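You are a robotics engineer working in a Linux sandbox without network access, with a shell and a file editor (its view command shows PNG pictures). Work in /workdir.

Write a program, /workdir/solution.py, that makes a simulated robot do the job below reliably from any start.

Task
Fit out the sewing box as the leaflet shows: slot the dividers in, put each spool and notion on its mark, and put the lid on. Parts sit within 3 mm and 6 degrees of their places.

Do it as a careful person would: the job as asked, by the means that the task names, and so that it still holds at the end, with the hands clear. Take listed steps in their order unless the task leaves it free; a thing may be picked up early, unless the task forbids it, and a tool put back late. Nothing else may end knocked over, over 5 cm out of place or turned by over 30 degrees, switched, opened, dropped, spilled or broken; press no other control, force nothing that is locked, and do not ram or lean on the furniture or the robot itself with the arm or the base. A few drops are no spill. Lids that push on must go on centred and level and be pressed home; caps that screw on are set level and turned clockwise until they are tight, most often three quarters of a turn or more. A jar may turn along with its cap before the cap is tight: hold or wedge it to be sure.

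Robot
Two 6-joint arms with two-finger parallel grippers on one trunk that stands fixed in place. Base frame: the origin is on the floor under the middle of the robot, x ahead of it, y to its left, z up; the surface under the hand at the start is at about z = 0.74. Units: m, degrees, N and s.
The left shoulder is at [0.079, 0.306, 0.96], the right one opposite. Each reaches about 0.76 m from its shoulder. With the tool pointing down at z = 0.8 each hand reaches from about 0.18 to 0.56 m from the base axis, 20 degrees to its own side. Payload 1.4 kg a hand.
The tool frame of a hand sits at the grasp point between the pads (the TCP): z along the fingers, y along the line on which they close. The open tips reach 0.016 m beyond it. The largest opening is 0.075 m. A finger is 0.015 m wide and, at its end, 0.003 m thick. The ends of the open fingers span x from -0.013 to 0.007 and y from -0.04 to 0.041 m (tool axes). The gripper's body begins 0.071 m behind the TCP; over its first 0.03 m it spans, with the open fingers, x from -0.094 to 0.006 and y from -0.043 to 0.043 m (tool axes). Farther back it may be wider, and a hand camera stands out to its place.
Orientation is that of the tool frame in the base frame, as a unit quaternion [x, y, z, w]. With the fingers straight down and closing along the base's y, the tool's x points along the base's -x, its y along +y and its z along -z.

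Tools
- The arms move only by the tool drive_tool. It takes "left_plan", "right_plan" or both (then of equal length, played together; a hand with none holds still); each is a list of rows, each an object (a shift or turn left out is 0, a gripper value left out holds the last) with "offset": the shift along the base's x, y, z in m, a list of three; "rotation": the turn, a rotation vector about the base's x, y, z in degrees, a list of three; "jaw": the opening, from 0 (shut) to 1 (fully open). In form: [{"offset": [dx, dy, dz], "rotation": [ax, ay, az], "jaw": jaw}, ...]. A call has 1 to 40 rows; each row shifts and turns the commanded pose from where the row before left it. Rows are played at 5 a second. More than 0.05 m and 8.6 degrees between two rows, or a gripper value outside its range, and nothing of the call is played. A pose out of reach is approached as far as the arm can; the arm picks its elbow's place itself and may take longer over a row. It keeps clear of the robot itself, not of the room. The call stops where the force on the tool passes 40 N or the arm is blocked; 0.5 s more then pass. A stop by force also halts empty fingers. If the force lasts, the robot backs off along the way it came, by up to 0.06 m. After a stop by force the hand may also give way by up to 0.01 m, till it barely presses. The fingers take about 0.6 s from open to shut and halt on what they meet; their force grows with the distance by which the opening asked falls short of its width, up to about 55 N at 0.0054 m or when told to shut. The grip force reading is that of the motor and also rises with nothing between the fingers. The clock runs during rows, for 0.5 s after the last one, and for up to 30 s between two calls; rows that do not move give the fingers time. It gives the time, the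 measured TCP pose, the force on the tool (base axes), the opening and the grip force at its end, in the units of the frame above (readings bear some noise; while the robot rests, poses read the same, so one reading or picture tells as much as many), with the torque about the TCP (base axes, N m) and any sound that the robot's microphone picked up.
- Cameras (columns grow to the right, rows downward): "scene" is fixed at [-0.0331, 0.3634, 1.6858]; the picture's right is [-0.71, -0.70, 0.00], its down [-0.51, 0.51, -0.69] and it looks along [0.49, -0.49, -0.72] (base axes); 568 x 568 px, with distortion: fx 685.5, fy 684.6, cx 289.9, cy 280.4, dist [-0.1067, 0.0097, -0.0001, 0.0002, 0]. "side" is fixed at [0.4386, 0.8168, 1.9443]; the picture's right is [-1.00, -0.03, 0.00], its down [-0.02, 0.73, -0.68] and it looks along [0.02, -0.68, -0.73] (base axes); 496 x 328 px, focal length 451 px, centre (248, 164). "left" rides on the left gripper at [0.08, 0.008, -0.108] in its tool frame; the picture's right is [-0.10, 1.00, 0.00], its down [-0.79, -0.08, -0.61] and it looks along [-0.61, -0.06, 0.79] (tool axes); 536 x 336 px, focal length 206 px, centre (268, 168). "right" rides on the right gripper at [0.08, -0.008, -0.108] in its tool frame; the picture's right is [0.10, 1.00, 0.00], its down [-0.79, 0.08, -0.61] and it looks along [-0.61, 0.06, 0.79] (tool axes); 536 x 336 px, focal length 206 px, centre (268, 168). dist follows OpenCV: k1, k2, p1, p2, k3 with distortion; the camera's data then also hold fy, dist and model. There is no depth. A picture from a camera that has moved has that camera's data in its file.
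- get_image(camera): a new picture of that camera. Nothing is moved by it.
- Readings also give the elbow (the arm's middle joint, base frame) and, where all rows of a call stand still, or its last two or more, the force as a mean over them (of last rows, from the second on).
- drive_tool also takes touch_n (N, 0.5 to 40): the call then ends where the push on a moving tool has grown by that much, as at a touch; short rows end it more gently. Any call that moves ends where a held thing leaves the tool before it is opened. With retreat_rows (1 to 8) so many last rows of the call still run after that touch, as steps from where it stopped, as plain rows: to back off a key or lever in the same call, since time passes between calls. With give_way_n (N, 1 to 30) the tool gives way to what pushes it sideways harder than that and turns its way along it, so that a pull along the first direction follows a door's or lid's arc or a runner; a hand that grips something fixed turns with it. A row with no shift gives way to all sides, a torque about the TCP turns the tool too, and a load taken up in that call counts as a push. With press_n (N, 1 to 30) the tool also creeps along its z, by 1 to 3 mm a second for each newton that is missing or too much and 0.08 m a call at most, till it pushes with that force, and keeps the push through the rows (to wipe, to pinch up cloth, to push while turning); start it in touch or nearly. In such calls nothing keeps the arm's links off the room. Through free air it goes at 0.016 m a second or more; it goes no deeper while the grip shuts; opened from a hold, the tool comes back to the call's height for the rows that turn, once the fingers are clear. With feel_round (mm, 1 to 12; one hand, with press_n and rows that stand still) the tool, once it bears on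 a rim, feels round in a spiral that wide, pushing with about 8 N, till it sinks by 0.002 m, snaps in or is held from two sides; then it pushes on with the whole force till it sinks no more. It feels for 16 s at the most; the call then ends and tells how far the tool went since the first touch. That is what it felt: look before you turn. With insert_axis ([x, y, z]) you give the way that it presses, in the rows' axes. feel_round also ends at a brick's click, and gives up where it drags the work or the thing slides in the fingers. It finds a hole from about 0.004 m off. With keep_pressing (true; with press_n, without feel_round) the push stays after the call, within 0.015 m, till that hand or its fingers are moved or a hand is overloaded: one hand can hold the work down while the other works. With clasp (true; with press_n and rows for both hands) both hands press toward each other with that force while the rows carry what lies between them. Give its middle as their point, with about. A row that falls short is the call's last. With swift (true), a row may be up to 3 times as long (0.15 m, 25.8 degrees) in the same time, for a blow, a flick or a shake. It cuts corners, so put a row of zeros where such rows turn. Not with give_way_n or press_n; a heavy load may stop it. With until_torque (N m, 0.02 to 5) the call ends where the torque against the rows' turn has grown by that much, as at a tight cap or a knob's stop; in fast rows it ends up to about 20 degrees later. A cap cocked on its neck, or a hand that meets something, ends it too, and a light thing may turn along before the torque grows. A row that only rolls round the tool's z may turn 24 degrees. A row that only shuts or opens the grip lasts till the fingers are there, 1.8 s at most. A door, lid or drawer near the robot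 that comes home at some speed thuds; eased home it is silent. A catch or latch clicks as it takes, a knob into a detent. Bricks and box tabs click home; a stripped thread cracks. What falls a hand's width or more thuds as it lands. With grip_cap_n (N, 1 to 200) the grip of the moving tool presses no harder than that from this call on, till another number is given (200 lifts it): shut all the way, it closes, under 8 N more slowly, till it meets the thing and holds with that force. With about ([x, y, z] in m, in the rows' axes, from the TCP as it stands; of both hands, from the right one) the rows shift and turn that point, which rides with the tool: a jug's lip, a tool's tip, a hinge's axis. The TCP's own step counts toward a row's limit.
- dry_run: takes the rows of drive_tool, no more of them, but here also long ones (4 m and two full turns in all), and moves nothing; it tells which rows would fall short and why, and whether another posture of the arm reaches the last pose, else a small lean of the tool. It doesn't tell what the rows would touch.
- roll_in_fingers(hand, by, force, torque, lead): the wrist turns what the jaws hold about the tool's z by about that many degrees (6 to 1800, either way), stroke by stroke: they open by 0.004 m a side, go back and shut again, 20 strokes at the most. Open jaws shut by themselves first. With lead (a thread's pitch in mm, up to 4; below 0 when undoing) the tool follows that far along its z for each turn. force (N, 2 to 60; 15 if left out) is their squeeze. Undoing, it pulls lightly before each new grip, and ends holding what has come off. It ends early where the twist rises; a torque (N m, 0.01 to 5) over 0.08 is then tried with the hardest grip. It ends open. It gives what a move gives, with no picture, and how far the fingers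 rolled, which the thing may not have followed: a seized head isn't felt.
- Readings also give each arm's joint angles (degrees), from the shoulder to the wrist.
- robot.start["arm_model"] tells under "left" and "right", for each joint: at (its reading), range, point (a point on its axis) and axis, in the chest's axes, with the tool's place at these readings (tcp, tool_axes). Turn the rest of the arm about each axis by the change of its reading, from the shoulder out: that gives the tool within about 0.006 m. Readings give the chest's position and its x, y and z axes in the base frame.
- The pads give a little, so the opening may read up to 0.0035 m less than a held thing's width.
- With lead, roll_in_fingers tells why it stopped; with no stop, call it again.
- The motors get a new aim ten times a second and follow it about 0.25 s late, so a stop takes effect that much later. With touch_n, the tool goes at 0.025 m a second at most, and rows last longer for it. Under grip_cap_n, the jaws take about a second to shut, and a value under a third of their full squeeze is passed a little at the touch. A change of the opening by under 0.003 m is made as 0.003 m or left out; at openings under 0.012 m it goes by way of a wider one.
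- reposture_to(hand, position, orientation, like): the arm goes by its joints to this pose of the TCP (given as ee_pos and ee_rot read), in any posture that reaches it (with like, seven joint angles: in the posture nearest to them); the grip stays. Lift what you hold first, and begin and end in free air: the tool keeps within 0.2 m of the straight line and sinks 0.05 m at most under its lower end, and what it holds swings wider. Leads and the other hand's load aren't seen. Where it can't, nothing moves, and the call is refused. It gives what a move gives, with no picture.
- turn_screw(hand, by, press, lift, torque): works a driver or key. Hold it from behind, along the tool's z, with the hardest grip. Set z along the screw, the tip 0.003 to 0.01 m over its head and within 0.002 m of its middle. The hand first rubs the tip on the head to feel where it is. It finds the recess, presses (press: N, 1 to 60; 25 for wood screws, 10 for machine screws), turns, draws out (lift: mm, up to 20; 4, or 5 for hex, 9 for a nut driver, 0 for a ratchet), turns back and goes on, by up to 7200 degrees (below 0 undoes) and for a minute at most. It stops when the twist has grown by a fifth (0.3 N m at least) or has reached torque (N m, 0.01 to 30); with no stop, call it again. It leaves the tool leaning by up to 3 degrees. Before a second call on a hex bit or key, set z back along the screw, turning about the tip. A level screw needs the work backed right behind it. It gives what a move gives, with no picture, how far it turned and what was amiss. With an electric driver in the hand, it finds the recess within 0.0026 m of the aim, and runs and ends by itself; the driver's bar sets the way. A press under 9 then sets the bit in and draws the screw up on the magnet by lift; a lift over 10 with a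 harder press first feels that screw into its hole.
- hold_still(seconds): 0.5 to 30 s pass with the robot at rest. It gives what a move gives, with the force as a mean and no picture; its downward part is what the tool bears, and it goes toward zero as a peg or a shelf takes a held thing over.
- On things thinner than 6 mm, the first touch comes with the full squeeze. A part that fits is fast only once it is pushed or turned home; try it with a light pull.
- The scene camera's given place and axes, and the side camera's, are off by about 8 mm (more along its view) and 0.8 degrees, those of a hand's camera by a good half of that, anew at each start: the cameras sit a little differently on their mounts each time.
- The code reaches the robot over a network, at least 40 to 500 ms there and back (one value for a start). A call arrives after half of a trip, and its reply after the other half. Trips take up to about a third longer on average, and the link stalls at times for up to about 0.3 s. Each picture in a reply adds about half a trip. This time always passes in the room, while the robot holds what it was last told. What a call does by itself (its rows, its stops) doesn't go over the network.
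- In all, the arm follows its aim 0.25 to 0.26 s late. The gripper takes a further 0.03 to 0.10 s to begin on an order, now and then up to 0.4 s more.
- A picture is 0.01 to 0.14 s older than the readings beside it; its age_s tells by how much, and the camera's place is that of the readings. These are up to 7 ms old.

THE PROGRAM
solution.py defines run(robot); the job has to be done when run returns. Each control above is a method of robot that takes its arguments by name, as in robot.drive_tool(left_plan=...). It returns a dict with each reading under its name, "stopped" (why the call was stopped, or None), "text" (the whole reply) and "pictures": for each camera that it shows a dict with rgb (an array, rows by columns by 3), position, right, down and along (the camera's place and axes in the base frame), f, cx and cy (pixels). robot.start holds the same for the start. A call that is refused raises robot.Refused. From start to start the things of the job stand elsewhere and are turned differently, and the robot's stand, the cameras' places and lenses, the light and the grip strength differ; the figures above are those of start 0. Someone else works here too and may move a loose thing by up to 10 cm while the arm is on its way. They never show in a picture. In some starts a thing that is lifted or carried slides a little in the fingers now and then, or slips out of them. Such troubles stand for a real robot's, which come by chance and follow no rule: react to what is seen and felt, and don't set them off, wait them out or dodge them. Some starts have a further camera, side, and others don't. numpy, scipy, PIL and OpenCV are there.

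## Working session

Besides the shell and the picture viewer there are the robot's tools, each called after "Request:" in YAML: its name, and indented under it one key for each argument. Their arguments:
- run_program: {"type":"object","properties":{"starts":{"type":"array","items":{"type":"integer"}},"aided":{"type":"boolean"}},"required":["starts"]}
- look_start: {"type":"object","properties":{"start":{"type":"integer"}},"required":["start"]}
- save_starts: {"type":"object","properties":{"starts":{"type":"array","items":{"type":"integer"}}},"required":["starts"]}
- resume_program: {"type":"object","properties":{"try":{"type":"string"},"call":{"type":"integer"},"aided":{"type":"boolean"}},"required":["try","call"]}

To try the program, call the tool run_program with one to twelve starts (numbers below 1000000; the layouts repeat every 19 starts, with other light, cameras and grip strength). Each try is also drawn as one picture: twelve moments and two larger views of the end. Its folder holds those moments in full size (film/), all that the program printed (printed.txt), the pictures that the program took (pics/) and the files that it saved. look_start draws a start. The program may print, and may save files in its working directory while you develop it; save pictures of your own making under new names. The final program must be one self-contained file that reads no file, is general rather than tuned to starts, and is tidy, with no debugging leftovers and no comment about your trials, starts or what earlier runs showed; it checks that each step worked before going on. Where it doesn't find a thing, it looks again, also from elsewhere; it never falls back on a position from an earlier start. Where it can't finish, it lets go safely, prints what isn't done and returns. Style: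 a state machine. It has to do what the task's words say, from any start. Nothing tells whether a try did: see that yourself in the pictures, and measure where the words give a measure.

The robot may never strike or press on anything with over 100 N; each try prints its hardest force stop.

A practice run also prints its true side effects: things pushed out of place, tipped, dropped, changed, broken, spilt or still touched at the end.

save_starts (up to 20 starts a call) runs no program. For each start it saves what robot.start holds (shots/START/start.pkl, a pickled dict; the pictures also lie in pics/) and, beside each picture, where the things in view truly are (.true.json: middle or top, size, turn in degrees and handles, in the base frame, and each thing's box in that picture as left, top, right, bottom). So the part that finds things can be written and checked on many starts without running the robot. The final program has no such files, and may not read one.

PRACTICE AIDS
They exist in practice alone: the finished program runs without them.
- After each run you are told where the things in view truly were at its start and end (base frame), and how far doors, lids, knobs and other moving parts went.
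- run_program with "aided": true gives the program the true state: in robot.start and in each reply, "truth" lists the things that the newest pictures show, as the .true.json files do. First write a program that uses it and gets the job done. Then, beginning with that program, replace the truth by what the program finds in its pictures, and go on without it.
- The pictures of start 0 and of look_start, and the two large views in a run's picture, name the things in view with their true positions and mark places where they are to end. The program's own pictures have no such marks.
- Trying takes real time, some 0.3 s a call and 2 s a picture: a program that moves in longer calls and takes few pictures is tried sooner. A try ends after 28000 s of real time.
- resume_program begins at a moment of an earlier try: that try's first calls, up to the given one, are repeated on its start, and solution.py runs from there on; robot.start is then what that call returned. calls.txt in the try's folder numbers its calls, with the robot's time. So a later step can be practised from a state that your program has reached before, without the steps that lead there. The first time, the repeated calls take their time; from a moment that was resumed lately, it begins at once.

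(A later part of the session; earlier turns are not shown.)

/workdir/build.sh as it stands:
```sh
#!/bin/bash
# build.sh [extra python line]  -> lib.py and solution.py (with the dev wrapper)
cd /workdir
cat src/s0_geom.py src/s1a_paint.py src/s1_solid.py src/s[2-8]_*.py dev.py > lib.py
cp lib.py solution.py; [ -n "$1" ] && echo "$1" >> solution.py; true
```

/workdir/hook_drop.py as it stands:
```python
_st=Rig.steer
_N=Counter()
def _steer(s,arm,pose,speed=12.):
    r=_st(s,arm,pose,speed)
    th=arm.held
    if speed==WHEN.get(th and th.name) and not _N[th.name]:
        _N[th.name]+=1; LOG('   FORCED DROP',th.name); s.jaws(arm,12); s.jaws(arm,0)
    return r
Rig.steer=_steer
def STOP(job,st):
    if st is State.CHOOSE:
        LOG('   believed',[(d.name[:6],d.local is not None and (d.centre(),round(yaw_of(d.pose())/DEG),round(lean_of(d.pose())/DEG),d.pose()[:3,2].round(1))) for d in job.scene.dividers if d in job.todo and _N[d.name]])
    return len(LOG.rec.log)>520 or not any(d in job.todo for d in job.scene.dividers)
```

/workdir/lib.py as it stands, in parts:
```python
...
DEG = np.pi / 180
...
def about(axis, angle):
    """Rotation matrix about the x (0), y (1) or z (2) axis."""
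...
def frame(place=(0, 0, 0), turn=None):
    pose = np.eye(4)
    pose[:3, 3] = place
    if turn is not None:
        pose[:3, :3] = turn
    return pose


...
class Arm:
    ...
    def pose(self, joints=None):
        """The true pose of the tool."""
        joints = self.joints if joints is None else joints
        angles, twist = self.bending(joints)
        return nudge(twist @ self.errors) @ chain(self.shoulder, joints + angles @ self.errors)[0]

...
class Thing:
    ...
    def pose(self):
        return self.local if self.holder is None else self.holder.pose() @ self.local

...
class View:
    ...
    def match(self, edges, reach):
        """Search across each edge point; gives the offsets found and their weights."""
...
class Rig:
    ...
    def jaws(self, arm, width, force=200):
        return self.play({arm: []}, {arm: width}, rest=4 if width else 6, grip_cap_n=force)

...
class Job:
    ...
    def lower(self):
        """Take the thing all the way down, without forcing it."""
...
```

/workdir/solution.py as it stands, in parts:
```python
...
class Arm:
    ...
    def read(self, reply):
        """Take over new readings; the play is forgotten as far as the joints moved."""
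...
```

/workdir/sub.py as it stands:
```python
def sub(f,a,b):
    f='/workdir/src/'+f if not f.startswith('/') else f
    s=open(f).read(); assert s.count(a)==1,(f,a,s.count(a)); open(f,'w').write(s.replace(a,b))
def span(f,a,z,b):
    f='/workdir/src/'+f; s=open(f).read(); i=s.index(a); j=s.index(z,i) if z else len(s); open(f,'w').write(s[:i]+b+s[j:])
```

Request:
run_program:
  starts: [2,7,10]
  aided: true

```text
start 2: the program ran to its end; ended at 573 s after 244 calls; force stops 0; side effects: none; picture: runs/025_start2/film.png
truly, at the start (base frame, m): sewing box middle [0.588, -0.128, 0.766], turned -90.0 degrees; long divider middle [0.588, 0.06, 0.766], turned 0.0 degrees; short divider middle [0.588, 0.102, 0.766], turned 0.0 degrees; short divider middle [0.588, 0.144, 0.766], turned 0.0 degrees; teal wooden spool middle [0.329, -0.16, 0.762], turned 108.0 degrees; blue wooden spool middle [0.344, 0.256, 0.762], turned 148.0 degrees; pink wooden spool middle [0.481, 0.259, 0.77], turned 70.0 degrees; yellow wooden spool middle [0.484, -0.106, 0.77], turned -110.0 degrees; brass thimble middle [0.456, -0.339, 0.76], turned -2.0 degrees; needle case middle [0.486, 0.105, 0.771], turned -145.0 degrees; red pincushion middle [0.414, 0.157, 0.769], turned 30.0 degrees; rolled measuring tape middle [0.389, -0.162, 0.757], turned 152.0 degrees; safety pin tin middle [0.407, -0.342, 0.769], turned -118.0 degrees; sewing box lid middle [0.626, -0.499, 0.775], turned -175.0 degrees; green project board middle [0.548, -0.128, 0.744], turned -90.0 degrees; caddy middle [0.46, 0.656, 0.771], turned -90.0 degrees
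truly, at the end (base frame, m): sewing box middle [0.309, -0.002, 0.758], turned -90.0 degrees; long divider middle [0.309, -0.002, 0.76], turned -91.0 degrees; short divider middle [0.309, 0.034, 0.76], turned 0.0 degrees; short divider middle [0.308, -0.037, 0.76], turned 0.0 degrees; teal wooden spool middle [0.329, -0.16, 0.762], turned 108.0 degrees; blue wooden spool middle [0.344, 0.256, 0.762], turned 148.0 degrees; pink wooden spool middle [0.481, 0.259, 0.77], turned 70.0 degrees; yellow wooden spool middle [0.472, -0.107, 0.77], turned -120.0 degrees; brass thimble middle [0.456, -0.339, 0.76], turned -2.0 degrees; needle case middle [0.486, 0.105, 0.771], turned -145.0 degrees; red pincushion middle [0.414, 0.157, 0.769], turned 30.0 degrees; rolled measuring tape middle [0.389, -0.162, 0.757], turned 152.0 degrees; safety pin tin middle [0.407, -0.342, 0.769], turned -118.0 degrees; sewing box lid middle [0.626, -0.499, 0.775], turned -175.0 degrees; green project board middle [0.548, -0.128, 0.744], turned -90.0 degrees; divider holder middle [0.59, 0.106, 0.754], turned -89.0 degrees
The long divider slipped out of the fingers.
The first short divider slipped out of the fingers.
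The second short divider slipped out of the fingers.

start 7: the program ran to its end; ended at 882 s after 337 calls; force stops 0; side effects: none; picture: runs/025_start7/film.png
truly, at the start (base frame, m): sewing box middle [0.638, -0.128, 0.766], turned -90.0 degrees; long divider middle [0.638, 0.06, 0.766], turned 0.0 degrees; short divider middle [0.638, 0.102, 0.766], turned 0.0 degrees; short divider middle [0.638, 0.144, 0.766], turned 0.0 degrees; teal wooden spool middle [0.527, -0.214, 0.77], turned -69.0 degrees; blue wooden spool middle [0.449, 0.145, 0.77], turned 106.0 degrees; pink wooden spool middle [0.352, -0.035, 0.762], turned -82.0 degrees; yellow wooden spool middle [0.477, 0.039, 0.77], turned -47.0 degrees; brass thimble middle [0.413, -0.029, 0.752], turned -97.0 degrees; needle case middle [0.409, -0.243, 0.763], turned 156.0 degrees; red pincushion middle [0.531, 0.27, 0.769], turned 117.0 degrees; rolled measuring tape middle [0.348, -0.158, 0.749], turned 62.0 degrees; safety pin tin middle [0.427, -0.111, 0.766], turned 120.0 degrees; sewing box lid middle [0.647, -0.467, 0.776], turned 166.0 degrees; green project board middle [0.598, -0.128, 0.744], turned -90.0 degrees; caddy middle [0.51, 0.656, 0.771], turned -90.0 degrees
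truly, at the end (base frame, m): sewing box middle [0.309, 0.001, 0.758], turned -90.0 degrees; long divider middle [0.309, 0.001, 0.76], turned -90.0 degrees; short divider middle [0.309, 0.037, 0.76], turned 0.0 degrees; short divider middle [0.309, -0.035, 0.76], turned 0.0 degrees; teal wooden spool middle [0.401, -0.32, 0.762], turned -83.0 degrees; blue wooden spool middle [0.449, 0.145, 0.77], turned 106.0 degrees; pink wooden spool middle [0.344, -0.239, 0.762], turned -117.0 degrees; yellow wooden spool middle [0.477, 0.039, 0.77], turned -47.0 degrees; brass thimble middle [0.413, -0.029, 0.752], turned -97.0 degrees; needle case middle [0.409, -0.243, 0.763], turned 156.0 degrees; red pincushion middle [0.531, 0.27, 0.769], turned 117.0 degrees; rolled measuring tape middle [0.348, -0.158, 0.749], turned 62.0 degrees; safety pin tin middle [0.427, -0.111, 0.766], turned 120.0 degrees; sewing box lid middle [0.647, -0.467, 0.776], turned 166.0 degrees; green project board middle [0.598, -0.128, 0.744], turned -90.0 degrees; divider holder middle [0.638, 0.106, 0.754], turned -89.0 degrees
The long divider slipped out of the fingers.
The first short divider slipped out of the fingers.
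The second short divider slipped out of the fingers.

start 10: the program ran to its end; ended at 788 s after 313 calls; force stops 0; side effects: none; picture: runs/025_start10/film.png
truly, at the start (base frame, m): sewing box middle [0.6, -0.142, 0.766], turned 96.0 degrees; long divider middle [0.588, 0.06, 0.766], turned 0.0 degrees; short divider middle [0.588, 0.102, 0.766], turned 0.0 degrees; short divider middle [0.588, 0.144, 0.766], turned 0.0 degrees; teal wooden spool middle [0.458, -0.017, 0.77], turned -104.0 degrees; blue wooden spool middle [0.26, 0.011, 0.762], turned 84.0 degrees; pink wooden spool middle [0.447, 0.043, 0.77], turned 136.0 degrees; yellow wooden spool middle [0.338, -0.204, 0.762], turned 133.0 degrees; brass thimble middle [0.402, -0.311, 0.76], turned 140.0 degrees; needle case middle [0.451, -0.22, 0.771], turned 25.0 degrees; red pincushion middle [0.403, 0.205, 0.769], turned -76.0 degrees; rolled measuring tape middle [0.386, -0.042, 0.755], turned -131.0 degrees; safety pin tin middle [0.491, -0.309, 0.769], turned 171.0 degrees; sewing box lid middle [0.596, -0.509, 0.776], turned 82.0 degrees; green project board middle [0.548, -0.128, 0.744], turned -90.0 degrees; caddy middle [0.46, 0.656, 0.771], turned -90.0 degrees
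truly, at the end (base frame, m): sewing box middle [0.308, 0.0, 0.758], turned 89.0 degrees; long divider middle [0.307, 0.0, 0.76], turned -91.0 degrees; short divider middle [0.307, -0.036, 0.76], turned -1.0 degrees; short divider middle [0.308, 0.035, 0.76], turned -1.0 degrees; teal wooden spool middle [0.458, -0.017, 0.77], turned -104.0 degrees; blue wooden spool middle [0.345, 0.258, 0.762], turned 146.0 degrees; pink wooden spool middle [0.447, 0.043, 0.77], turned 136.0 degrees; yellow wooden spool middle [0.338, -0.204, 0.762], turned 133.0 degrees; brass thimble middle [0.402, -0.311, 0.76], turned 140.0 degrees; needle case middle [0.451, -0.22, 0.771], turned 25.0 degrees; red pincushion middle [0.403, 0.205, 0.769], turned -76.0 degrees; rolled measuring tape middle [0.305, 0.179, 0.749], turned -140.0 degrees; safety pin tin middle [0.491, -0.309, 0.769], turned 171.0 degrees; sewing box lid middle [0.596, -0.509, 0.776], turned 82.0 degrees; green project board middle [0.548, -0.128, 0.744], turned -90.0 degrees; divider holder middle [0.588, 0.101, 0.754], turned -91.0 degrees
The long divider slipped out of the fingers.
The first short divider slipped out of the fingers.
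The second short divider slipped out of the fingers.
```

```bash
cd /workdir; cat > flow.py <<'EOF'
import sys,re,glob
for r in sys.argv[1:]:
    for d in sorted(glob.glob(f'runs/{r}*')):
        out=[];on=False
        for l in open(d+'/log.txt'):
            l=l.strip(); on|='FORCED' in l
            if not on: continue
            m=re.match(r'\[(\d+) t=\d+\] (\w+) ?(.*)',l)
            if m: out.append(('\n' if m[2]=='CHOOSE' else '')+m[2].lower()[:6]+(f'@{m[1]}' if m[2] in('CHOOSE','HAND_OVER','SEARCH') else ''))
            elif re.match('FORCED|believed|notches|taken|!!|misfit|Trace|relocate|\w*Error',l): out.append('<'+l.replace('array','').replace('divider','')[:130]+'>')
        print('==',d,' '.join(out))
EOF
python flow.py 025
```

```text
== runs/025_start10 <FORCED DROP long > droppe 
choose@96 <believed [('long d', False)]> search@96 
choose@115 <believed [('long d', (([589. ,  61.5, 766.2]), 0, 0, ([-0.,  0.,  1.])))]> approa grasp carry line_u insert lower releas check <misfit long  [ 0.1 -0.1  0. ] 0.3 deg -0.1> 
choose@152 <believed []> approa grasp <FORCED DROP first short > droppe 
choose@169 <believed [('first ', False)]> search@169 
choose@188 <believed [('first ', (([590.5, 103.6, 766.1]), 0, 0, ([ 0., -0.,  1.])))]> approa grasp carry line_u insert lower releas check <misfit first short  [ 0.1  0.4 -0.1] 1.1 deg -0.0> 
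choose@231 <believed []> approa grasp <FORCED DROP second short > droppe 
choose@250 <believed [('second', False)]> search@250 
choose@270 <believed [('second', (([589.4, 145.9, 766.6]), -1, 1, ([ 0., -0.,  1.])))]> approa grasp carry line_u insert lower releas check <misfit second short  [-0.2  0.2 -0.1] 0.6 deg -0.2> 
choose@313 <believed []>
== runs/025_start2 <FORCED DROP long > droppe 
choose@56 <believed [('long d', False)]> search@56 
choose@75 <believed [('long d', (([587.4,  64.2, 766.4]), -1, 0, ([-0.,  0.,  1.])))]> approa grasp carry line_u insert lower releas check <misfit long  [ 0.6  0.  -0. ] 0.6 deg -0.1> 
choose@107 <believed []> approa grasp <FORCED DROP first short > droppe 
choose@121 <believed [('first ', False)]> search@121 
choose@140 <believed [('first ', (([589.2, 108.6, 766.5]), -1, 7, ([-0. ,  0.1,  1. ])))]> approa grasp carry line_u insert lower releas check <misfit first short  [ 0.1  0.1 -0.1] 0.3 deg -0.1> 
choose@174 <believed []> approa grasp <FORCED DROP second short > droppe 
choose@190 <believed [('second', False)]> search@190 
choose@210 <believed [('second', (([589.8, 151. , 766.5]), 2, 0, ([ 0., -0.,  1.])))]> approa grasp carry line_u insert lower releas check <misfit second short  [-0.2 -0.  -0. ] 0.4 deg 0.1> 
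choose@244 <believed []>
== runs/025_start7 <FORCED DROP long > droppe 
choose@121 <believed [('long d', False)]> search@121 
choose@140 <believed [('long d', (([639.2,  62.1, 766. ]), 0, 1, ([-0.,  0.,  1.])))]> approa grasp carry line_u insert lower releas check <misfit long  [ 0.4 -0.   0. ] 0.6 deg -0.2> 
choose@173 <believed []> approa grasp <FORCED DROP first short > droppe 
choose@187 <believed [('first ', False)]> search@187 
choose@206 <believed [('first ', (([639.2, 107.1, 766.2]), 1, 1, ([ 0., -0.,  1.])))]> approa grasp carry set_do regrip grasp carry line_u insert lower releas check <misfit first short  [-0.3 -0.1 -0.1] 0.5 deg 0.1> 
choose@251 <believed []> approa grasp <FORCED DROP second short > droppe 
choose@269 <believed [('second', False)]> search@269 
choose@288 <believed [('second', (([640.6, 149.9, 766. ]), 2, 1, ([ 0., -0.,  1.])))]> approa grasp carry set_do regrip grasp carry line_u insert lower releas check <misfit second short  [ 0.1 -0.3 -0. ] 0.4 deg -0.2> 
choose@337 <believed []>/workdir/flow.py:10: SyntaxWarning: invalid escape sequence '\w'
  elif re.match('FORCED|believed|notches|taken|!!|misfit|Trace|relocate|\w*Error',l): out.append('<'+l.replace('array','').replace('divider','')[:130]+'>')
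```

```bash
cd /workdir && sed -i "s/|\\\\w\*Error/|[A-Za-z]*Error/" flow.py && python - <<'EOF'
from sub import *
sub('/workdir/hook_drop.py',"s.jaws(arm,12);","_st(s,arm,frame(arm.pose()[:3,3]+(0,ASIDE[th.name][0],0),about(0,ASIDE[th.name][1]*DEG)@arm.pose()[:3,:3])); s.jaws(arm,30);")
EOF
./build.sh "$(cat hook_drop.py)
WHEN={'long divider':8,'first short divider':8,'second short divider':20}
ASIDE={'long divider':(-6,12),'first short divider':(5,-12),'second short divider':(-6,12)}"
```

```text
(no output)
```

Request:
run_program:
  starts: [2,7]
  aided: true

```text
start 2: the program ran to its end; ended at 878 s after 391 calls; force stops 0; side effects: none; picture: runs/026_start2/film.png
truly, at the start (base frame, m): sewing box middle [0.588, -0.128, 0.766], turned -90.0 degrees; long divider middle [0.588, 0.06, 0.766], turned 0.0 degrees; short divider middle [0.588, 0.102, 0.766], turned 0.0 degrees; short divider middle [0.588, 0.144, 0.766], turned 0.0 degrees; teal wooden spool middle [0.329, -0.16, 0.762], turned 108.0 degrees; blue wooden spool middle [0.344, 0.256, 0.762], turned 148.0 degrees; pink wooden spool middle [0.481, 0.259, 0.77], turned 70.0 degrees; yellow wooden spool middle [0.484, -0.106, 0.77], turned -110.0 degrees; brass thimble middle [0.456, -0.339, 0.76], turned -2.0 degrees; needle case middle [0.486, 0.105, 0.771], turned -145.0 degrees; red pincushion middle [0.414, 0.157, 0.769], turned 30.0 degrees; rolled measuring tape middle [0.389, -0.162, 0.757], turned 152.0 degrees; safety pin tin middle [0.407, -0.342, 0.769], turned -118.0 degrees; sewing box lid middle [0.626, -0.499, 0.775], turned -175.0 degrees; green project board middle [0.548, -0.128, 0.744], turned -90.0 degrees; caddy middle [0.46, 0.656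, 0.771], turned -90.0 degrees
truly, at the end (base frame, m): sewing box middle [0.308, 0.0, 0.758], turned -90.0 degrees; long divider middle [0.308, 0.0, 0.76], turned 90.0 degrees; short divider middle [0.308, 0.035, 0.76], turned 0.0 degrees; short divider middle [0.308, -0.036, 0.76], turned 0.0 degrees; teal wooden spool middle [0.329, -0.16, 0.762], turned 108.0 degrees; blue wooden spool middle [0.344, 0.256, 0.762], turned 148.0 degrees; pink wooden spool middle [0.481, 0.259, 0.77], turned 70.0 degrees; yellow wooden spool middle [0.474, -0.107, 0.77], turned -121.0 degrees; brass thimble middle [0.456, -0.339, 0.76], turned -2.0 degrees; needle case middle [0.486, 0.105, 0.771], turned -145.0 degrees; red pincushion middle [0.414, 0.157, 0.769], turned 30.0 degrees; rolled measuring tape middle [0.389, -0.162, 0.757], turned 152.0 degrees; safety pin tin middle [0.407, -0.342, 0.769], turned -118.0 degrees; sewing box lid middle [0.626, -0.499, 0.775], turned -175.0 degrees; green project board middle [0.548, -0.128, 0.744], turned -90.0 degrees; divider holder middle [0.588, 0.102, 0.754], turned -90.0 degrees
The long divider slipped out of the fingers.
The first short divider slipped out of the fingers.
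The second short divider slipped out of the fingers.

start 7: the program ran to its end; ended at 925 s after 357 calls; force stops 0; side effects: none; picture: runs/026_start7/film.png
truly, at the start (base frame, m): sewing box middle [0.638, -0.128, 0.766], turned -90.0 degrees; long divider middle [0.638, 0.06, 0.766], turned 0.0 degrees; short divider middle [0.638, 0.102, 0.766], turned 0.0 degrees; short divider middle [0.638, 0.144, 0.766], turned 0.0 degrees; teal wooden spool middle [0.527, -0.214, 0.77], turned -69.0 degrees; blue wooden spool middle [0.449, 0.145, 0.77], turned 106.0 degrees; pink wooden spool middle [0.352, -0.035, 0.762], turned -82.0 degrees; yellow wooden spool middle [0.477, 0.039, 0.77], turned -47.0 degrees; brass thimble middle [0.413, -0.029, 0.752], turned -97.0 degrees; needle case middle [0.409, -0.243, 0.763], turned 156.0 degrees; red pincushion middle [0.531, 0.27, 0.769], turned 117.0 degrees; rolled measuring tape middle [0.348, -0.158, 0.749], turned 62.0 degrees; safety pin tin middle [0.427, -0.111, 0.766], turned 120.0 degrees; sewing box lid middle [0.647, -0.467, 0.776], turned 166.0 degrees; green project board middle [0.598, -0.128, 0.744], turned -90.0 degrees; caddy middle [0.51, 0.656, 0.771], turned -90.0 degrees
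truly, at the end (base frame, m): sewing box middle [0.309, 0.001, 0.758], turned -90.0 degrees; long divider middle [0.309, 0.001, 0.76], turned 89.0 degrees; short divider middle [0.309, 0.037, 0.76], turned 0.0 degrees; short divider middle [0.309, -0.035, 0.76], turned 0.0 degrees; teal wooden spool middle [0.401, -0.319, 0.762], turned -83.0 degrees; blue wooden spool middle [0.449, 0.145, 0.77], turned 106.0 degrees; pink wooden spool middle [0.342, -0.24, 0.762], turned -121.0 degrees; yellow wooden spool middle [0.477, 0.039, 0.77], turned -47.0 degrees; brass thimble middle [0.413, -0.029, 0.752], turned -97.0 degrees; needle case middle [0.409, -0.243, 0.763], turned 156.0 degrees; red pincushion middle [0.531, 0.27, 0.769], turned 117.0 degrees; rolled measuring tape middle [0.348, -0.158, 0.749], turned 62.0 degrees; safety pin tin middle [0.427, -0.111, 0.766], turned 120.0 degrees; sewing box lid middle [0.647, -0.467, 0.776], turned 166.0 degrees; green project board middle [0.598, -0.128, 0.744], turned -90.0 degrees; divider holder middle [0.638, 0.105, 0.754], turned -91.0 degrees
The long divider slipped out of the fingers.
The first short divider slipped out of the fingers.
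The second short divider slipped out of the fingers.
```

```bash
cd /workdir; python flow.py 026
```

```text
== runs/026_start2 <FORCED DROP long > droppe 
choose@55 <believed [('long d', False)]> search@55 <notches long  [506.7  23.8]> 
choose@77 <believed [('long d', (([591.3,  50.1, 763.3]), 0, 90, ([-0., -1.,  0.])))]> approa grasp carry hand_o@90 <taken 3.2 [ 0.1  0.5 -0.4] [0.8 0.3 0.2]> carry line_u insert lower releas check <misfit long  [-0.1  0.3 -0. ] 0.4 deg -0.0> 
choose@136 <believed []> approa grasp <FORCED DROP first short > droppe 
choose@153 <believed [('first ', False)]> search@153 <notches first short  [215.9  10.7]> 
choose@172 <believed [('first ', (([590.6, 117.4, 763.5]), -180, 88, ([-0.,  1.,  0.])))]> approa grasp carry set_do releas check 
choose@195 <believed [('first ', (([592.6, 115.5, 763. ]), -180, 89, ([-0.,  1.,  0.])))]> approa grasp carry set_do releas check 
choose@217 <believed [('first ', (([590.7, 113.4, 762.7]), 179, 90, ([ 0.,  1., -0.])))]> approa grasp carry set_do releas check 
choose@238 <believed [('first ', (([505.2, -42.2, 749.5]), 150, 90, ([ 0.5,  0.9, -0. ])))]> approa grasp carry hand_o@253 <taken 3.2 [-0.3 -0.6 -0.2] [ 1.  -0.2 -0.3]> carry set_do regrip grasp carry line_u insert lower releas check <misfit first short  [-0.4 -0.  -0.1] 0.2 deg 0.2> 
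choose@306 <believed []> approa grasp <FORCED DROP second short > droppe 
choose@322 <believed [('second', False)]> search@322 <notches second short  [184.8  15.8]> 
choose@343 <believed [('second', (([586. , 112. , 763.9]), -10, 89, ([-0.2, -1. ,  0. ])))]> approa grasp carry hand_o@356 <taken 3.2 [ 1.4  0.1 -0.1] [0.5 1.  0.2]> carry line_u insert lower releas check <misfit second short  [-0.6 -0.3 -0. ] 0.2 deg 0.1> 
choose@391 <believed []>
== runs/026_start7 <FORCED DROP long > droppe 
choose@118 <believed [('long d', False)]> search@118 <notches long  [893.8  24.8]> 
choose@137 <believed [('long d', (([640.7,  48.5, 763. ]), 0, 90, ([ 0., -1., -0.])))]> approa grasp carry hand_o@150 <taken 3.0 [-0.9  1.7 -1.7] [0.6 0.1 0.3]> carry line_u insert lower releas check <misfit long  [ 0.3 -0.5 -0. ] 1.4 deg 0.0> 
choose@196 <believed []> approa grasp <FORCED DROP first short > droppe 
choose@211 <believed [('first ', False)]> search@211 
choose@230 <believed [('first ', (([639.8, 101.1, 765.9]), 0, 11, ([-0. , -0.2,  1. ])))]> approa grasp carry set_do regrip grasp carry line_u insert lower releas check <misfit first short  [-0.2 -0.1 -0.1] 0.6 deg 0.2> 
choose@286 <believed []> approa grasp <FORCED DROP second short > droppe 
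choose@303 <believed [('second', False)]> search@303 
choose@323 <believed [('second', (([639.2, 150. , 766.1]), 0, 13, ([0. , 0.2, 1. ])))]> approa grasp carry line_u insert lower releas check <misfit second short  [ 0.6 -0.2  0. ] 0.4 deg -0.2> 
choose@357 <believed []>
```

```bash
cd /workdir; awk '/^\[172 /{f=1} /^\[253 /{f=0} f' runs/026_start2/log.txt | cut -c1-170
```

```text
[172 t=399] CHOOSE 
   believed [('first ', (array([590.6, 117.4, 763.5]), -180, 88, array([-0.,  1.,  0.])))]
   plan first short divider spot inf None
   plan first short divider spot 9.45 ('left', 37, array([61.5, 14.7, 14. ]), 90)
[172 t=399] APPROACH first short divider
     look [('first short divider', 33, 0.75)]
     look [('first short divider', 18, 0.6)]
     look [('first short divider', 11, 0.65)]
[179 t=426] GRASP first short divider
   grasp miss [ 0.   0.4 -0.5]
   width 26.4 28 56.0
     look [('first short divider', 17, 0.75)]
[184 t=434] CARRY first short divider
[185 t=442] SET_DOWN first short divider
     look [('first short divider', 14, 0.78)]
     look [('first short divider', 6, 0.74)]
   set down [-0.8  1.8  1.6 -0.7  1.6  1. ] [-1.  -0.7  2.5] 0.5
[190 t=448] RELEASE first short divider
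[194 t=456] CHECK first short divider
     look [('first short divider', 27, 0.73)]
[195 t=456] CHOOSE 
   believed [('first ', (array([592.6, 115.5, 763. ]), -180, 89, array([-0.,  1.,  0.])))]
   plan first short divider spot inf None
   plan first short divider spot 9.37 ('left', 37, array([61.5, 14.7, 14. ]), 90)
[195 t=456] APPROACH first short divider
     look [('first short divider', 32, 0.78)]
     look [('first short divider', 13, 0.82)]
     look [('first short divider', 10, 0.75)]
[201 t=467] GRASP first short divider
   grasp miss [ 0.1  0.9 -0.5]
   width 26.4 28 56.0
     look [('first short divider', 18, 0.81)]
[206 t=475] CARRY first short divider
[207 t=483] SET_DOWN first short divider
     look [('first short divider', 15, 0.82)]
     look [('first short divider', 7, 0.84)]
   set down [-0.9  1.3  1.9 -0.8  0.9  1.3] [-0.3  0.6  2.6] 1.1
[212 t=490] RELEASE first short divider
[216 t=497] CHECK first short divider
     look [('first short divider', 29, 1.0)]
[217 t=497] CHOOSE 
   believed [('first ', (array([590.7, 113.4, 762.7]), 179, 90, array([ 0.,  1., -0.])))]
   plan first short divider spot inf None
   plan first short divider spot 9.50 ('left', 37, array([63.4, 14.4, 14. ]), 90)
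[217 t=497] APPROACH first short divider
     look [('first short divider', 18, 1.0)]
     look [('first short divider', 10, 0.97)]
     look [('first short divider', 3, 0.89)]
[223 t=509] GRASP first short divider
   grasp miss [ 0.6  0.2 -0.7]
   width 26.4 28 56.0
     look [('first short divider', 17, 0.98)]
[228 t=517] CARRY first short divider
[229 t=522] SET_DOWN first short divider
     look [('first short divider', 19, 1.0)]
     look [('first short divider', 29, 1.0)]
   set down [-2.4 -0.5  3.  -2.4 -0.   1.7] [-0.9  0.1  1.4] -0.1
[233 t=528] RELEASE first short divider
[237 t=535] CHECK first short divider
     look [('first short divider', 46, 0.96)]
[238 t=535] CHOOSE 
   believed [('first ', (array([505.2, -42.2, 749.5]), 150, 90, array([ 0.5,  0.9, -0. ])))]
   plan first short divider spot 2.48 ('right', 37, array([-32.6,  14.4,  14. ]), 90)
[238 t=535] APPROACH first short divider
     look [('first short divider', 59, 1.0)]
     look [('first short divider', 65, 1.0)]
     look [('first short divider', 74, 1.0)]
[245 t=556] GRASP first short divider
   grasp miss [-2.2  0.1 -2.2]
   width 26.4 28 55.9
     look [('first short divider', 58, 0.99)]
[252 t=568] CARRY first short divider
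```

```bash
cd /workdir && cp -r src old/src_draft6 && cat src/s0_geom.py src/s1a_paint.py src/s1_solid.py && sed -n 1,156p src/s3_model.py
```

```text
"""Fit out the sewing box: dividers, spools, notions and lid.

The two hand cameras are matched against solid models of the things.  One
Kalman filter holds the poses of the things together with the errors of the
arms and of the camera mounts, so every picture also refines the calibration.
Lengths are in millimetres and angles in radians unless a name says otherwise.
"""
import copy
import enum
import itertools
from collections import Counter, namedtuple

import cv2
import numpy as np
from scipy.linalg import block_diag
from scipy.spatial import ConvexHull
from scipy.spatial.transform import Rotation

DEG = np.pi / 180
TABLE = 740.0
UP = np.array([0.0, 0.0, 1.0])


# ---------------------------------------------------------------- geometry

def unit(v):
    return v / (np.linalg.norm(v, axis=-1, keepdims=True) + 1e-12)


def about(axis, angle):
    """Rotation matrix about the x (0), y (1) or z (2) axis."""
    i, j = (axis + 1) % 3, (axis + 2) % 3
    m = np.eye(3)
    m[i, i] = m[j, j] = np.cos(angle)
    m[j, i] = np.sin(angle)
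    m[i, j] = -m[j, i]
    return m


def frame(place=(0, 0, 0), turn=None):
    pose = np.eye(4)
    pose[:3, 3] = place
    if turn is not None:
        pose[:3, :3] = turn
    return pose


def flat(x, y, z, yaw=0.0):
    return frame((x, y, z), about(2, yaw))


def inverse(pose):
    return frame(-pose[:3, :3].T @ pose[:3, 3], pose[:3, :3].T)


def carry(pose, points):
    return points @ pose[:3, :3].T + pose[:3, 3]


def rotation(vector):
    return cv2.Rodrigues(np.asarray(vector, float))[0]


def rotvec(matrix):
    return Rotation.from_matrix(matrix).as_rotvec()


def nudge(step):
    """Pose of a small step: a shift and a rotation vector."""
    return frame(step[:3], rotation(step[3:]))


def shifted(pose, by):
    return frame(by) @ pose


def raised(pose, height):
    return shifted(pose, UP * height)


def between(a, b, share):
    turn = rotation(share * rotvec(b[:3, :3] @ a[:3, :3].T))
    return frame(a[:3, 3] + share * (b[:3, 3] - a[:3, 3]), turn @ a[:3, :3])


def twists(pose):
    """Base-frame twists of the six small steps of a pose along its own axes."""
    axes = pose[:3, :3]
    swing = np.cross(pose[:3, 3], axes.T).T
    return np.block([[axes, swing], [np.zeros((3, 3)), axes]])


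def yaw_of(pose):
    return np.arctan2(pose[1, 0], pose[0, 0])


def lean_of(pose):
    return np.arccos(np.clip(pose[2, 2], -1, 1))


def wrap(angle):
    return (angle + np.pi) % (2 * np.pi) - np.pi


def differ(a, b, shift, turn):
    """Whether two poses are more than so many mm or degrees apart."""
    return np.linalg.norm(a[:3, 3] - b[:3, 3]) > shift \
        or np.trace(a[:3, :3].T @ b[:3, :3]) < 1 + 2 * np.cos(turn * DEG)


def spread(shift, turn):
    """Covariance of a pose from its deviations in mm and in degrees."""
    return np.diag(np.r_[np.ones(3) * shift, np.ones(3) * turn * DEG] ** 2)


# -------------------------------------------------------------- kinematics

DOWN = np.diag([-1.0, 1.0, -1.0])
UPPER_ARM = 264.0
FOREARM = np.array([245.0, 0.0, 60.0])
WRIST = 74.0
WRIST_TO_TCP = np.array([44.0, 0.0, 166.3])
JOINT_LOW = np.array([-100, -60, 33, -86, -82, -114]) * DEG
JOINT_HIGH = np.array([100, 100, 165, 86, 82, 114]) * DEG


def tool_pose(place, heading, tilt=0.0, roll=0.0):
    """Fingers down, turned to a heading; a positive tilt points them outward."""
    return frame(place, about(2, heading) @ about(1, -tilt) @ about(0, roll) @ DOWN)


def chain(shoulder, q):
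    """The tool's pose, and a point on and the axis of each of the six joints."""
    swing = about(2, q[0])
    upper = swing @ about(1, q[1])
    fore = swing @ about(1, q[1] + q[2] - np.pi / 2)
    hand = swing @ about(1, q[1] + q[2] + q[3] - np.pi)
    rolled = hand @ about(0, -q[4])
    turn = rolled @ about(2, -q[5]) @ DOWN
    root = shoulder + 20 * swing[:, 0]
    elbow = root + UPPER_ARM * upper[:, 2]
    knuckle = elbow + fore @ FOREARM
    wrist = knuckle - WRIST * hand[:, 2]
    points = np.array([shoulder, root, elbow, knuckle, wrist, wrist])
    axes = np.array([UP, swing[:, 1], swing[:, 1], swing[:, 1], -hand[:, 0], -rolled[:, 2]])
    return frame(wrist + turn @ WRIST_TO_TCP, turn), points, axes


def solve_joints(shoulder, pose):
    """Joint angles for a tool pose, or None where the arm is too short."""
    wrist = pose[:3, 3] - pose[:3, :3] @ WRIST_TO_TCP - shoulder
    swing = np.arctan2(wrist[1], wrist[0])
    m = about(2, -swing) @ pose[:3, :3] @ DOWN
    pitch = np.arctan2(m[0, 2], m[2, 2])
    out = np.hypot(wrist[0], wrist[1]) - 20 + WRIST * np.sin(pitch)
    up = wrist[2] + WRIST * np.cos(pitch)
    fore = np.linalg.norm(FOREARM)
    cosine = (out * out + up * up - UPPER_ARM ** 2 - fore ** 2) / (2 * UPPER_ARM * fore)
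    if abs(cosine) > 1:
        return None
    bend = np.arccos(cosine)
    lift = np.arctan2(out, up) - np.arctan2(fore * np.sin(bend), UPPER_ARM + fore * cosine)
    elbow = bend + np.arctan2(FOREARM[2], FOREARM[0])
    return np.array([swing, lift, elbow, pitch - lift - elbow + np.pi,
                     np.arcsin(np.clip(m[1, 2], -1, 1)), -np.arctan2(m[1, 0], m[1, 1])])


# ------------------------------------------------------------------ paints

# A tone is log brightness, log red/green and log blue/green.  Each paint has
# its tone facing up, its tone facing sideways, and the deviations of both.
PALETTE = {
    'table': ((4.95, 0.09, -0.22), (4.40, 0.09, -0.25), (0.28, 0.04, 0.05)),
    'board': ((4.46, -0.33, -0.16), (4.00, -0.30, -0.20), (0.28, 0.05, 0.05)),
    'black': ((4.10, -0.02, -0.02), (3.80, -0.01, -0.04), (0.45, 0.07, 0.08)),
    'walnut': ((4.33, 0.20, -0.27), (3.88, 0.19, -0.32), (0.28, 0.08, 0.08)),
    'liner': ((5.15, -0.01, -0.05), (4.70, 0.00, -0.10), (0.25, 0.04, 0.04)),
    'beech': ((4.93, 0.10, -0.23), (4.35, 0.08, -0.26), (0.28, 0.06, 0.06)),
    'ledge': ((4.40, 0.08, -0.26), (4.35, 0.08, -0.26), (0.28, 0.06, 0.06)),
    'patch': ((4.81, -0.16, -0.02), (4.40, -0.16, -0.06), (0.35, 0.30, 0.10)),
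    'hole': ((3.81, 0.17, -0.35), (3.60, 0.17, -0.35), (0.40, 0.08, 0.12)),
    'teal': ((4.65, -0.58, -0.03), (4.31, -0.46, -0.12), (0.27, 0.10, 0.06)),
    'blue': ((4.30, -0.30, 0.50), (4.03, -0.17, 0.31), (0.25, 0.11, 0.12)),
    'pink': ((4.88, 0.37, 0.15), (4.46, 0.33, 0.06), (0.27, 0.07, 0.07)),
    'yellow': ((4.68, 0.15, -0.92), (4.27, 0.20, -0.86), (0.25, 0.06, 0.15)),
    'purple': ((4.60, 0.22, 0.50), (4.04, 0.21, 0.36), (0.30, 0.10, 0.15)),
    'white': ((5.15, 0.00, -0.04), (4.75, 0.00, -0.13), (0.25, 0.06, 0.07)),
    'brass': ((4.37, 0.20, -0.92), (3.80, 0.03, -1.05), (0.35, 0.18, 0.20)),
    'red': ((4.29, 1.14, 0.08), (3.82, 1.15, 0.00), (0.25, 0.20, 0.10)),
    'green': ((4.51, -0.44, -0.48), (3.94, -0.43, -0.55), (0.28, 0.14, 0.11)),
    'steel': ((4.80, -0.03, -0.02), (4.50, 0.02, -0.18), (0.35, 0.14, 0.08)),
    'tape': ((4.60, 0.13, -1.06), (4.23, 0.13, -1.11), (0.22, 0.06, 0.14)),
}
PAINTS = list(PALETTE)
TONE_UP, TONE_SIDE, TONE_SPREAD = np.array(list(PALETTE.values())).transpose(1, 0, 2)
LOG_TO_TONE = np.array([[1 / 3, 1, 0], [1 / 3, -1, -1], [1 / 3, 0, 1]])
TONE_TO_LOG = np.linalg.inv(LOG_TO_TONE)


def tone(rgb):
    return np.log(rgb + 10.0) @ LOG_TO_TONE


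def shade(paint, normal):
    """The tone to expect of a painted surface."""
    return TONE_SIDE[paint] + (TONE_UP - TONE_SIDE)[paint] * np.maximum(normal[..., 2:], -0.3)


def oddness(tones, expected, paint):
    """Squared distance of tones from the expected ones, in deviations."""
    return (((tones - expected) / TONE_SPREAD[paint]) ** 2).sum(-1)


def likelihood(tones, expected, paint):
    """Log likelihood of tones, with a floor for what no model explains."""
    usual = -3.5 * np.log1p(oddness(tones, expected, paint) / 5) - np.log(TONE_SPREAD[paint]).sum(-1)
    return np.maximum(usual, 0.5)


# ------------------------------------------------------------------ solids

class Solid:
    """A shape made of convex hulls and of cone sections along its z axis.

    A hull is (corners, paint); a cone is (x, y, z0, z1, r0, r1, paint).
    """

    def __init__(self, hulls=(), cones=(), step=4.0):
        self.step = step
        self.paints = np.array([PAINTS.index(part[-1]) for part in [*hulls, *cones]])
        self.cones = np.array([cone[:6] for cone in cones], float).reshape(-1, 6)
        faces, lines = [], []
        for corners, _ in hulls:
            planes, edges = self._faces_and_edges(np.array(corners, float))
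            faces.append(planes)
            lines += [self._line(a, b, step) for a, b in edges]
        most = max(map(len, faces), default=1)
        padded = [planes[np.arange(most) % len(planes)] for planes in faces]
        self.planes = np.array(padded).reshape(-1, most, 4).transpose(1, 0, 2)
        for x, y, z0, z1, r0, r1 in self.cones:
            for z, r in ((z0, r0), (z1, r1)):
                a = np.linspace(0, 2 * np.pi, max(8, int(9 * r / step + 0.37)), endpoint=False)
                lines.append(np.c_[x + r * np.cos(a), y + r * np.sin(a), z + 0 * a,
                                   -np.sin(a), np.cos(a), 0 * a])
        self.edges = np.vstack(lines)
        self.points = self.edges[:, :3]
        self.low, self.high = self.points.min(0), self.points.max(0)
        self.middle = (self.low + self.high) / 2
        self.radius = np.linalg.norm(self.points - self.middle, axis=1).max() + 3

    @staticmethod
    def _faces_and_edges(corners):
        planes = []
        for plane in ConvexHull(corners).equations:
            if all(plane[:3] @ other[:3] < 1 - 1e-6 for other in planes):
                planes.append(plane)
        planes = np.array(planes)
        on = abs(corners @ planes[:, :3].T + planes[:, 3]) < 1e-3
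        pairs = itertools.combinations(range(len(corners)), 2)
        return planes, [(corners[i], corners[j]) for i, j in pairs if (on[i] & on[j]).sum() > 1]

    @staticmethod
    def _line(a, b, step):
        count = int(np.linalg.norm(b - a) / step + 0.6137)
        shares = (np.arange(count) + 0.5) / max(count, 1)
        return np.c_[a + np.outer(shares, b - a), np.tile(unit(b - a), (count, 1))]

    def outline(self, eye):
        """Points and directions of all edges, with the cones' contours from there."""
        lines = [self.edges]
        for x, y, z0, z1, r0, r1 in self.cones[self.cones[:, 3] - self.cones[:, 2] > 1]:
            radius = r0 + (r1 - r0) * (eye[2] - z0) / (z1 - z0)
            half = np.arccos(np.clip(radius / (np.hypot(eye[0] - x, eye[1] - y) + 1e-9), -1, 1))
            for a in np.arctan2(eye[1] - y, eye[0] - x) + np.array([-half, half]):
                out = np.array([np.cos(a), np.sin(a), 0])
                lines.append(self._line(r0 * out + (x, y, z0), r1 * out + (x, y, z1),
                                        self.step / 1.5))
        lines = np.vstack(lines)
        return lines[:, :3], lines[:, 3:]

    def cast(self, eye, rays):
        """Depth, paint and normal where each ray first meets the shape."""
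        count = self.planes.shape[1]
        x, y, z0, z1, r0, r1 = self.cones.T[:, :, None]
        dx, dy, dz = rays.T
        with np.errstate(all='ignore'):
            facing = self.planes[..., :3].astype(np.float32) @ rays.T.astype(np.float32)
            gap = (self.planes[..., :3] @ eye + self.planes[..., 3]).astype(np.float32)
            cross = -gap[..., None] / facing
            enter = np.where(facing < 0, cross, -np.inf)
            first = enter.max(0)
            through = (first > 0) & (first <= np.where(facing < 0, np.inf, cross).min(0))
            slope = (r1 - r0) / (z1 - z0)
            ox, oy, radius = eye[0] - x, eye[1] - y, r0 + slope * (eye[2] - z0)
            a = dx * dx + dy * dy - (slope * dz) ** 2
            b = ox * dx + oy * dy - radius * slope * dz
            side = (-b - np.sqrt(b * b - a * (ox * ox + oy * oy - radius * radius))) / a
            height = eye[2] + side * dz
            side = np.where((side > 0) & (height >= z0) & (height <= z1), side, np.inf)
            cap = (np.where(dz < 0, z1, z0) - eye[2]) / dz
            inside = (ox + cap * dx) ** 2 + (oy + cap * dy) ** 2 <= np.where(dz < 0, r1, r0) ** 2
            cap = np.where((cap > 0) & inside, cap, np.inf)
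        depths = np.vstack([np.where(through, first, np.inf), np.minimum(side, cap)])
        part, depth = depths.argmin(0), depths.min(0)
        normal = np.zeros_like(rays)
        k = np.flatnonzero(np.isfinite(depth) & (part < count))
        normal[k] = self.planes[enter[:, part[k], k].argmax(0), part[k], :3]
        k = np.flatnonzero(np.isfinite(depth) & (part >= count))
        j = part[k] - count
        outward = unit(eye[:2] + rays[k, :2] * depth[k, None] - self.cones[j, :2])
        normal[k] = np.where((cap[j, k] <= side[j, k])[:, None], -np.sign(dz[k, None]) * UP,
                             unit(np.c_[outward, -slope[j]]))
        return depth, self.paints[part], normal

    def distance(self, points):
        """A lower bound of each point's distance from the shape; negative inside."""
        hulls = (self.planes[..., :3] @ points.T + self.planes[..., 3:]).max(0)
        x, y, z0, z1, r0, r1 = self.cones.T[:, :, None]
        px, py, pz = points.T
        radius = r0 + (r1 - r0) * np.clip((pz - z0) / (z1 - z0), 0, 1)
        cones = np.maximum(np.hypot(px - x, py - y) - radius, np.maximum(z0 - pz, pz - z1))
        return np.vstack([hulls, cones]).min(0)


def gap_between(a, pose_a, b, pose_b, most=25.0):
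    """Clearance between two placed solids, counted up to `most`."""
    if np.linalg.norm(carry(pose_a, a.middle) - carry(pose_b, b.middle)) > a.radius + b.radius + most:
        return most
    relative = inverse(pose_a) @ pose_b
    for solid, points in ((a, carry(relative, b.points)), (b, carry(inverse(relative), a.points))):
        points = points[((points > solid.low - most) & (points < solid.high + most)).all(1)]
        if len(points):
            most = min(most, max(solid.distance(points).min(), 0.0))
    return most


def block(xs, ys, zs, paint):
    return list(itertools.product(xs, ys, zs)), paint


def turned(profile, x=0.0, y=0.0):
    """Cone sections from rows of (z0, z1, r0, r1, paint)."""
    return [(x, y, *row) for row in profile]


# ----------------------------------------------------- what the robot believes

class Belief:
    """The joint covariance of the errors of everything that is estimated."""

    def __init__(self):
        self.cov = np.zeros((0, 0))
        self.members = []

    def enrol(self, member, cov):
        self.members.append(member)
        self.cov = block_diag(self.cov, cov)
        return slice(len(self.cov) - len(cov), len(self.cov))

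    def reset(self, slot, cov):
        self.cov[slot, :] = self.cov[:, slot] = 0
        self.cov[slot, slot] = cov

    def loosen(self, slot, cov):
        self.cov[slot, slot] += cov

    def correct(self, step):
        for member in self.members:
            member.correct(step[member.slot])

    def snapshot(self):
        return self.cov.copy(), [dict(vars(member)) for member in self.members]

    def restore(self, snapshot):
        self.cov = snapshot[0].copy()
        for member, state in zip(self.members, snapshot[1]):
            vars(member).update(state)


class Arm:
    """An arm's readings, its last command and its calibration.

    The true joint angles are the read ones plus offsets, plus sag under
    gravity, plus a play that changes as the joints move.  The shoulder's
    place and lean and the links' lengths have small errors, too.
    """

    PLAY = np.array([0.14, 0.06, 0.06, 0.1, 0.12, 0.12]) * DEG
    # Offsets (6), sag (4), play (6), shoulder's place (3) and lean (2), lengths (3).
    USUAL = np.r_[np.zeros(6), np.array([0.6, -0.1, 0.35, 2.1]) * DEG, np.zeros(6),
                  -1, 0, -1.8, 0, -0.9 * DEG, -1.4, -0.85, -0.85]
    DOUBT = np.r_[np.array([0.7, 0.3, 0.3, 3.8, 1.8, 3, 0.15, 0.15, 0.15, 0.4]) * DEG, PLAY,
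                  2, 2, 2.5, 0.2 * DEG, 0.4 * DEG, 2, 2, 2]

    def __init__(self, name, belief, start):
        self.name, self.belief = name, belief
        self.side = 1 if name == 'left' else -1
        self.shoulder = np.array([60.0, 300.0 * self.side, 960.0])
        self.errors = self.USUAL
        picture = start['pictures'][name]
        axes = np.array([picture['right'], picture['down'], picture['along']]).T
        axes = Rotation.from_matrix(self.pose_read(start)[:3, :3].T @ axes).as_matrix()
        self.mount = frame((80, 8 * self.side, -108), axes)
        # The offsets turn the tool but leave its place right in the middle of its range.
        middle = tool_pose((450, 290 * self.side, 940), 0)
        _, points, axes = chain(self.shoulder, solve_joints(self.shoulder, middle))
        root = np.diag(self.DOUBT)
        root[16:19, :6] = 0.9 * np.cross(axes, points - middle[:3, 3]).T * self.DOUBT[:6]
        self.slot = belief.enrol(self, block_diag(root @ root.T, spread((3.3, 3.3, 6.5), 0.35)))
        self.play = slice(self.slot.start + 10, self.slot.start + 16)
        self.mount_slot = slice(self.slot.stop - 6, self.slot.stop)
        self.home = tool_pose((280, 380 * self.side, 950), 0, 8 * DEG)
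        self.held = None
        self.sag = np.zeros(6)
        self.aim = self.pose_read(start)
        self.joints = solve_joints(self.shoulder, self.aim)
        self.read(start)

    def pose_read(self, reply):
        return frame(1000 * np.array(reply[self.name + '_ee_pos']),
                     Rotation.from_quat(reply[self.name + '_ee_rot']).as_matrix())

    def read(self, reply):
        """Take over new readings; the play is forgotten as far as the joints moved."""
        joints = solve_joints(self.shoulder, self.pose_read(reply))
        joints = self.joints if joints is None else joints
        moved = abs(joints - self.joints)
        self.forget_play(np.exp(-moved.max() / (20 * DEG) - np.minimum(moved / (2 * DEG), 0.25)))
        self.joints = joints
        self.width = 1000 * reply[self.name + '_grip_width']
        self.force = np.array(reply[self.name + '_force'])

    def forget_play(self, keep=np.zeros(6), scale=1.0):
        """Keep only a share of what is known of each joint's play, which grows under a load."""
        play = self.PLAY * (scale if self.held is None else max(scale, self.held.heft))
        cov = self.belief.cov
        cov[self.play, :] *= keep[:, None]
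        cov[:, self.play] *= keep
        self.belief.loosen(self.play, np.diag((1 - keep ** 2) * play ** 2))
        self.errors = self.errors * np.r_[np.ones(10), keep, np.ones(8)]

    def correct(self, step):
        self.errors = self.errors + step[:-6]
        self.mount = self.mount @ nudge(step[-6:])

    def bending(self, joints):
        """Matrices that turn the errors into joint angles and into a twist of the arm."""
        tool, points, axes = chain(self.shoulder, joints)
        weight = carry(tool, np.array([-40.0, 0.0, -130.0])) - points
        levers = (axes[:, 1] * weight[:, 0] - axes[:, 0] * weight[:, 1])[1:5] / (400, 250, 100, 100)
        angles = np.hstack([np.eye(6), np.eye(6)[:, 1:5] * levers, np.eye(6), np.zeros((6, 8))])
        twist = np.zeros((6, 24))
        twist[:5, 16:21] = np.eye(5)
        x, y, z = self.shoulder
        twist[:3, 19:21] = (0, -z), (z, 0), (-y, x)
        twist[:3, 21:] = unit(points[2:5] - points[1:4]).T
        return angles, twist

    def pose(self, joints=None):
        """The true pose of the tool."""
        joints = self.joints if joints is None else joints
        angles, twist = self.bending(joints)
        return nudge(twist @ self.errors) @ chain(self.shoulder, joints + angles @ self.errors)[0]

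    def tool_twists(self, joints):
        """Base-frame twists of the tool per error in the belief."""
        angles, twist = self.bending(joints)
        _, points, axes = chain(self.shoulder, joints + angles @ self.errors)
        out = np.zeros((6, len(self.belief.cov)))
        out[:, self.slot][:, :-6] = np.c_[np.cross(points, axes), axes].T @ angles + twist
        return out

    def joints_for(self, pose, rounds=3):
        """The readings at which the tool truly has this pose, or None."""
        angles, twist = self.bending(self.joints)
        for left in range(rounds, 0, -1):
            true = solve_joints(self.shoulder, inverse(nudge(twist @ self.errors)) @ pose)
            if true is None:
                return None
            joints = true - angles @ self.errors
            if left > 1:
                angles, twist = self.bending(joints)
        return joints

    def strain(self, pose):
        """How awkward a pose is: 0 for an easy one, infinite beyond the joints' limits."""
        joints = self.joints_for(pose, 2) if pose[1, 3] * self.side > -200 else None
        if joints is None:
            return np.inf
        slack = min((joints - JOINT_LOW).min(), (JOINT_HIGH - joints).min())
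        if slack < 2 * DEG:
            return np.inf
        return 1.5 * max(0, 1 - slack / (20 * DEG)) ** 2 + 0.12 * joints[4:] @ joints[4:]

    def gripper(self, tool, width):
        """The placed solids of the hand."""
        jaws = [(solids[side], tool @ frame((0, side * width / 2, 0)))
                for solids in (FINGERS, KNUCKLES) for side in (-1, 1)]
        return jaws + [(HAND, tool), (CAMERA, tool @ self.mount)]
```

```bash
cd /workdir && cat > final.sh <<'EOF'
#!/bin/bash
# final.sh -> solution.py without any development lines
cd /workdir
cat src/s0_geom.py src/s1a_paint.py src/s1_solid.py src/s[2-8]_*.py | grep -v '# DEV$' > solution.py
EOF
chmod +x final.sh; ./final.sh; awk 'length>110{print FILENAME":"FNR": "length}' solution.py | wc -l; awk 'length>100' solution.py | wc -l; python -m pyflakes solution.py 2>&1 | head; python - <<'EOF'
import ast,re,collections
s=open('/workdir/solution.py').read(); t=ast.parse(s)
words=collections.Counter(re.findall(r'[A-Za-z_]\w*',s))
defs=set()
for n in ast.walk(t):
    if isinstance(n,(ast.FunctionDef,ast.ClassDef)): defs.add(n.name)
    if isinstance(n,ast.Name) and isinstance(n.ctx,ast.Store): defs.add(n.id)
    if isinstance(n,ast.Attribute) and isinstance(n.ctx,ast.Store): defs.add(n.attr)
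    if isinstance(n,ast.alias): defs.add(n.asname or n.name)
print([d for d in defs if words[d]<2])
for f in ast.walk(t):
    if isinstance(f,ast.FunctionDef):
        st={n.id for n in ast.walk(f) if isinstance(n,ast.Name) and isinstance(n.ctx,ast.Store)}|{a.arg for a in f.args.args}
        ld={n.id for n in ast.walk(f) if isinstance(n,ast.Name) and isinstance(n.ctx,ast.Load)}
        if st-ld-{'_','self'}: print(f.name,st-ld-{'_','self'})
EOF
awk 'length>110{print FNR": "$0}' solution.py
```

```text
7
56
python3.13: No module named pyflakes
['review', 'approach', 'ease_in', 'release', 'choose', 'hand_over', 'insert', 'survey', 'line_up', 'wrap', 'set_down', 'finish', 'dropped', 'check']
meeting_poses {'divider'}
709:         if self.within(pixels).all() and (self.trace(unit(sight))[0] > np.linalg.norm(sight, axis=1) - 5).all():
1060:         self.dividers = [Thing(name, solid, belief, 'beech', flats + turns(18, span=180), 0.4) for name, solid in (
1249:             still = [thing for thing in self.known() if thing not in doubtful and thing.holder not in doubtful]
1273:                 if count > 10 and share > least and self.presence(thing, views)[0] > total - 0.05 * abs(total):
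1525:                 here = self.best_pose(arm, [(thing.pose(), 0.0)], grip.pose, load, [opening], around + hand)[0]
1844:         thing.loosen((0.7 * slide, 0.03, slide), 0.02 if self.upright and self.tries < 3 else (twist, pivot, twist))
1948:         return (np.linalg.norm(shift[:2]) < aside + slack / 2 and shift[2] < 2.2 + slack and highest < 3.2 + slack
```

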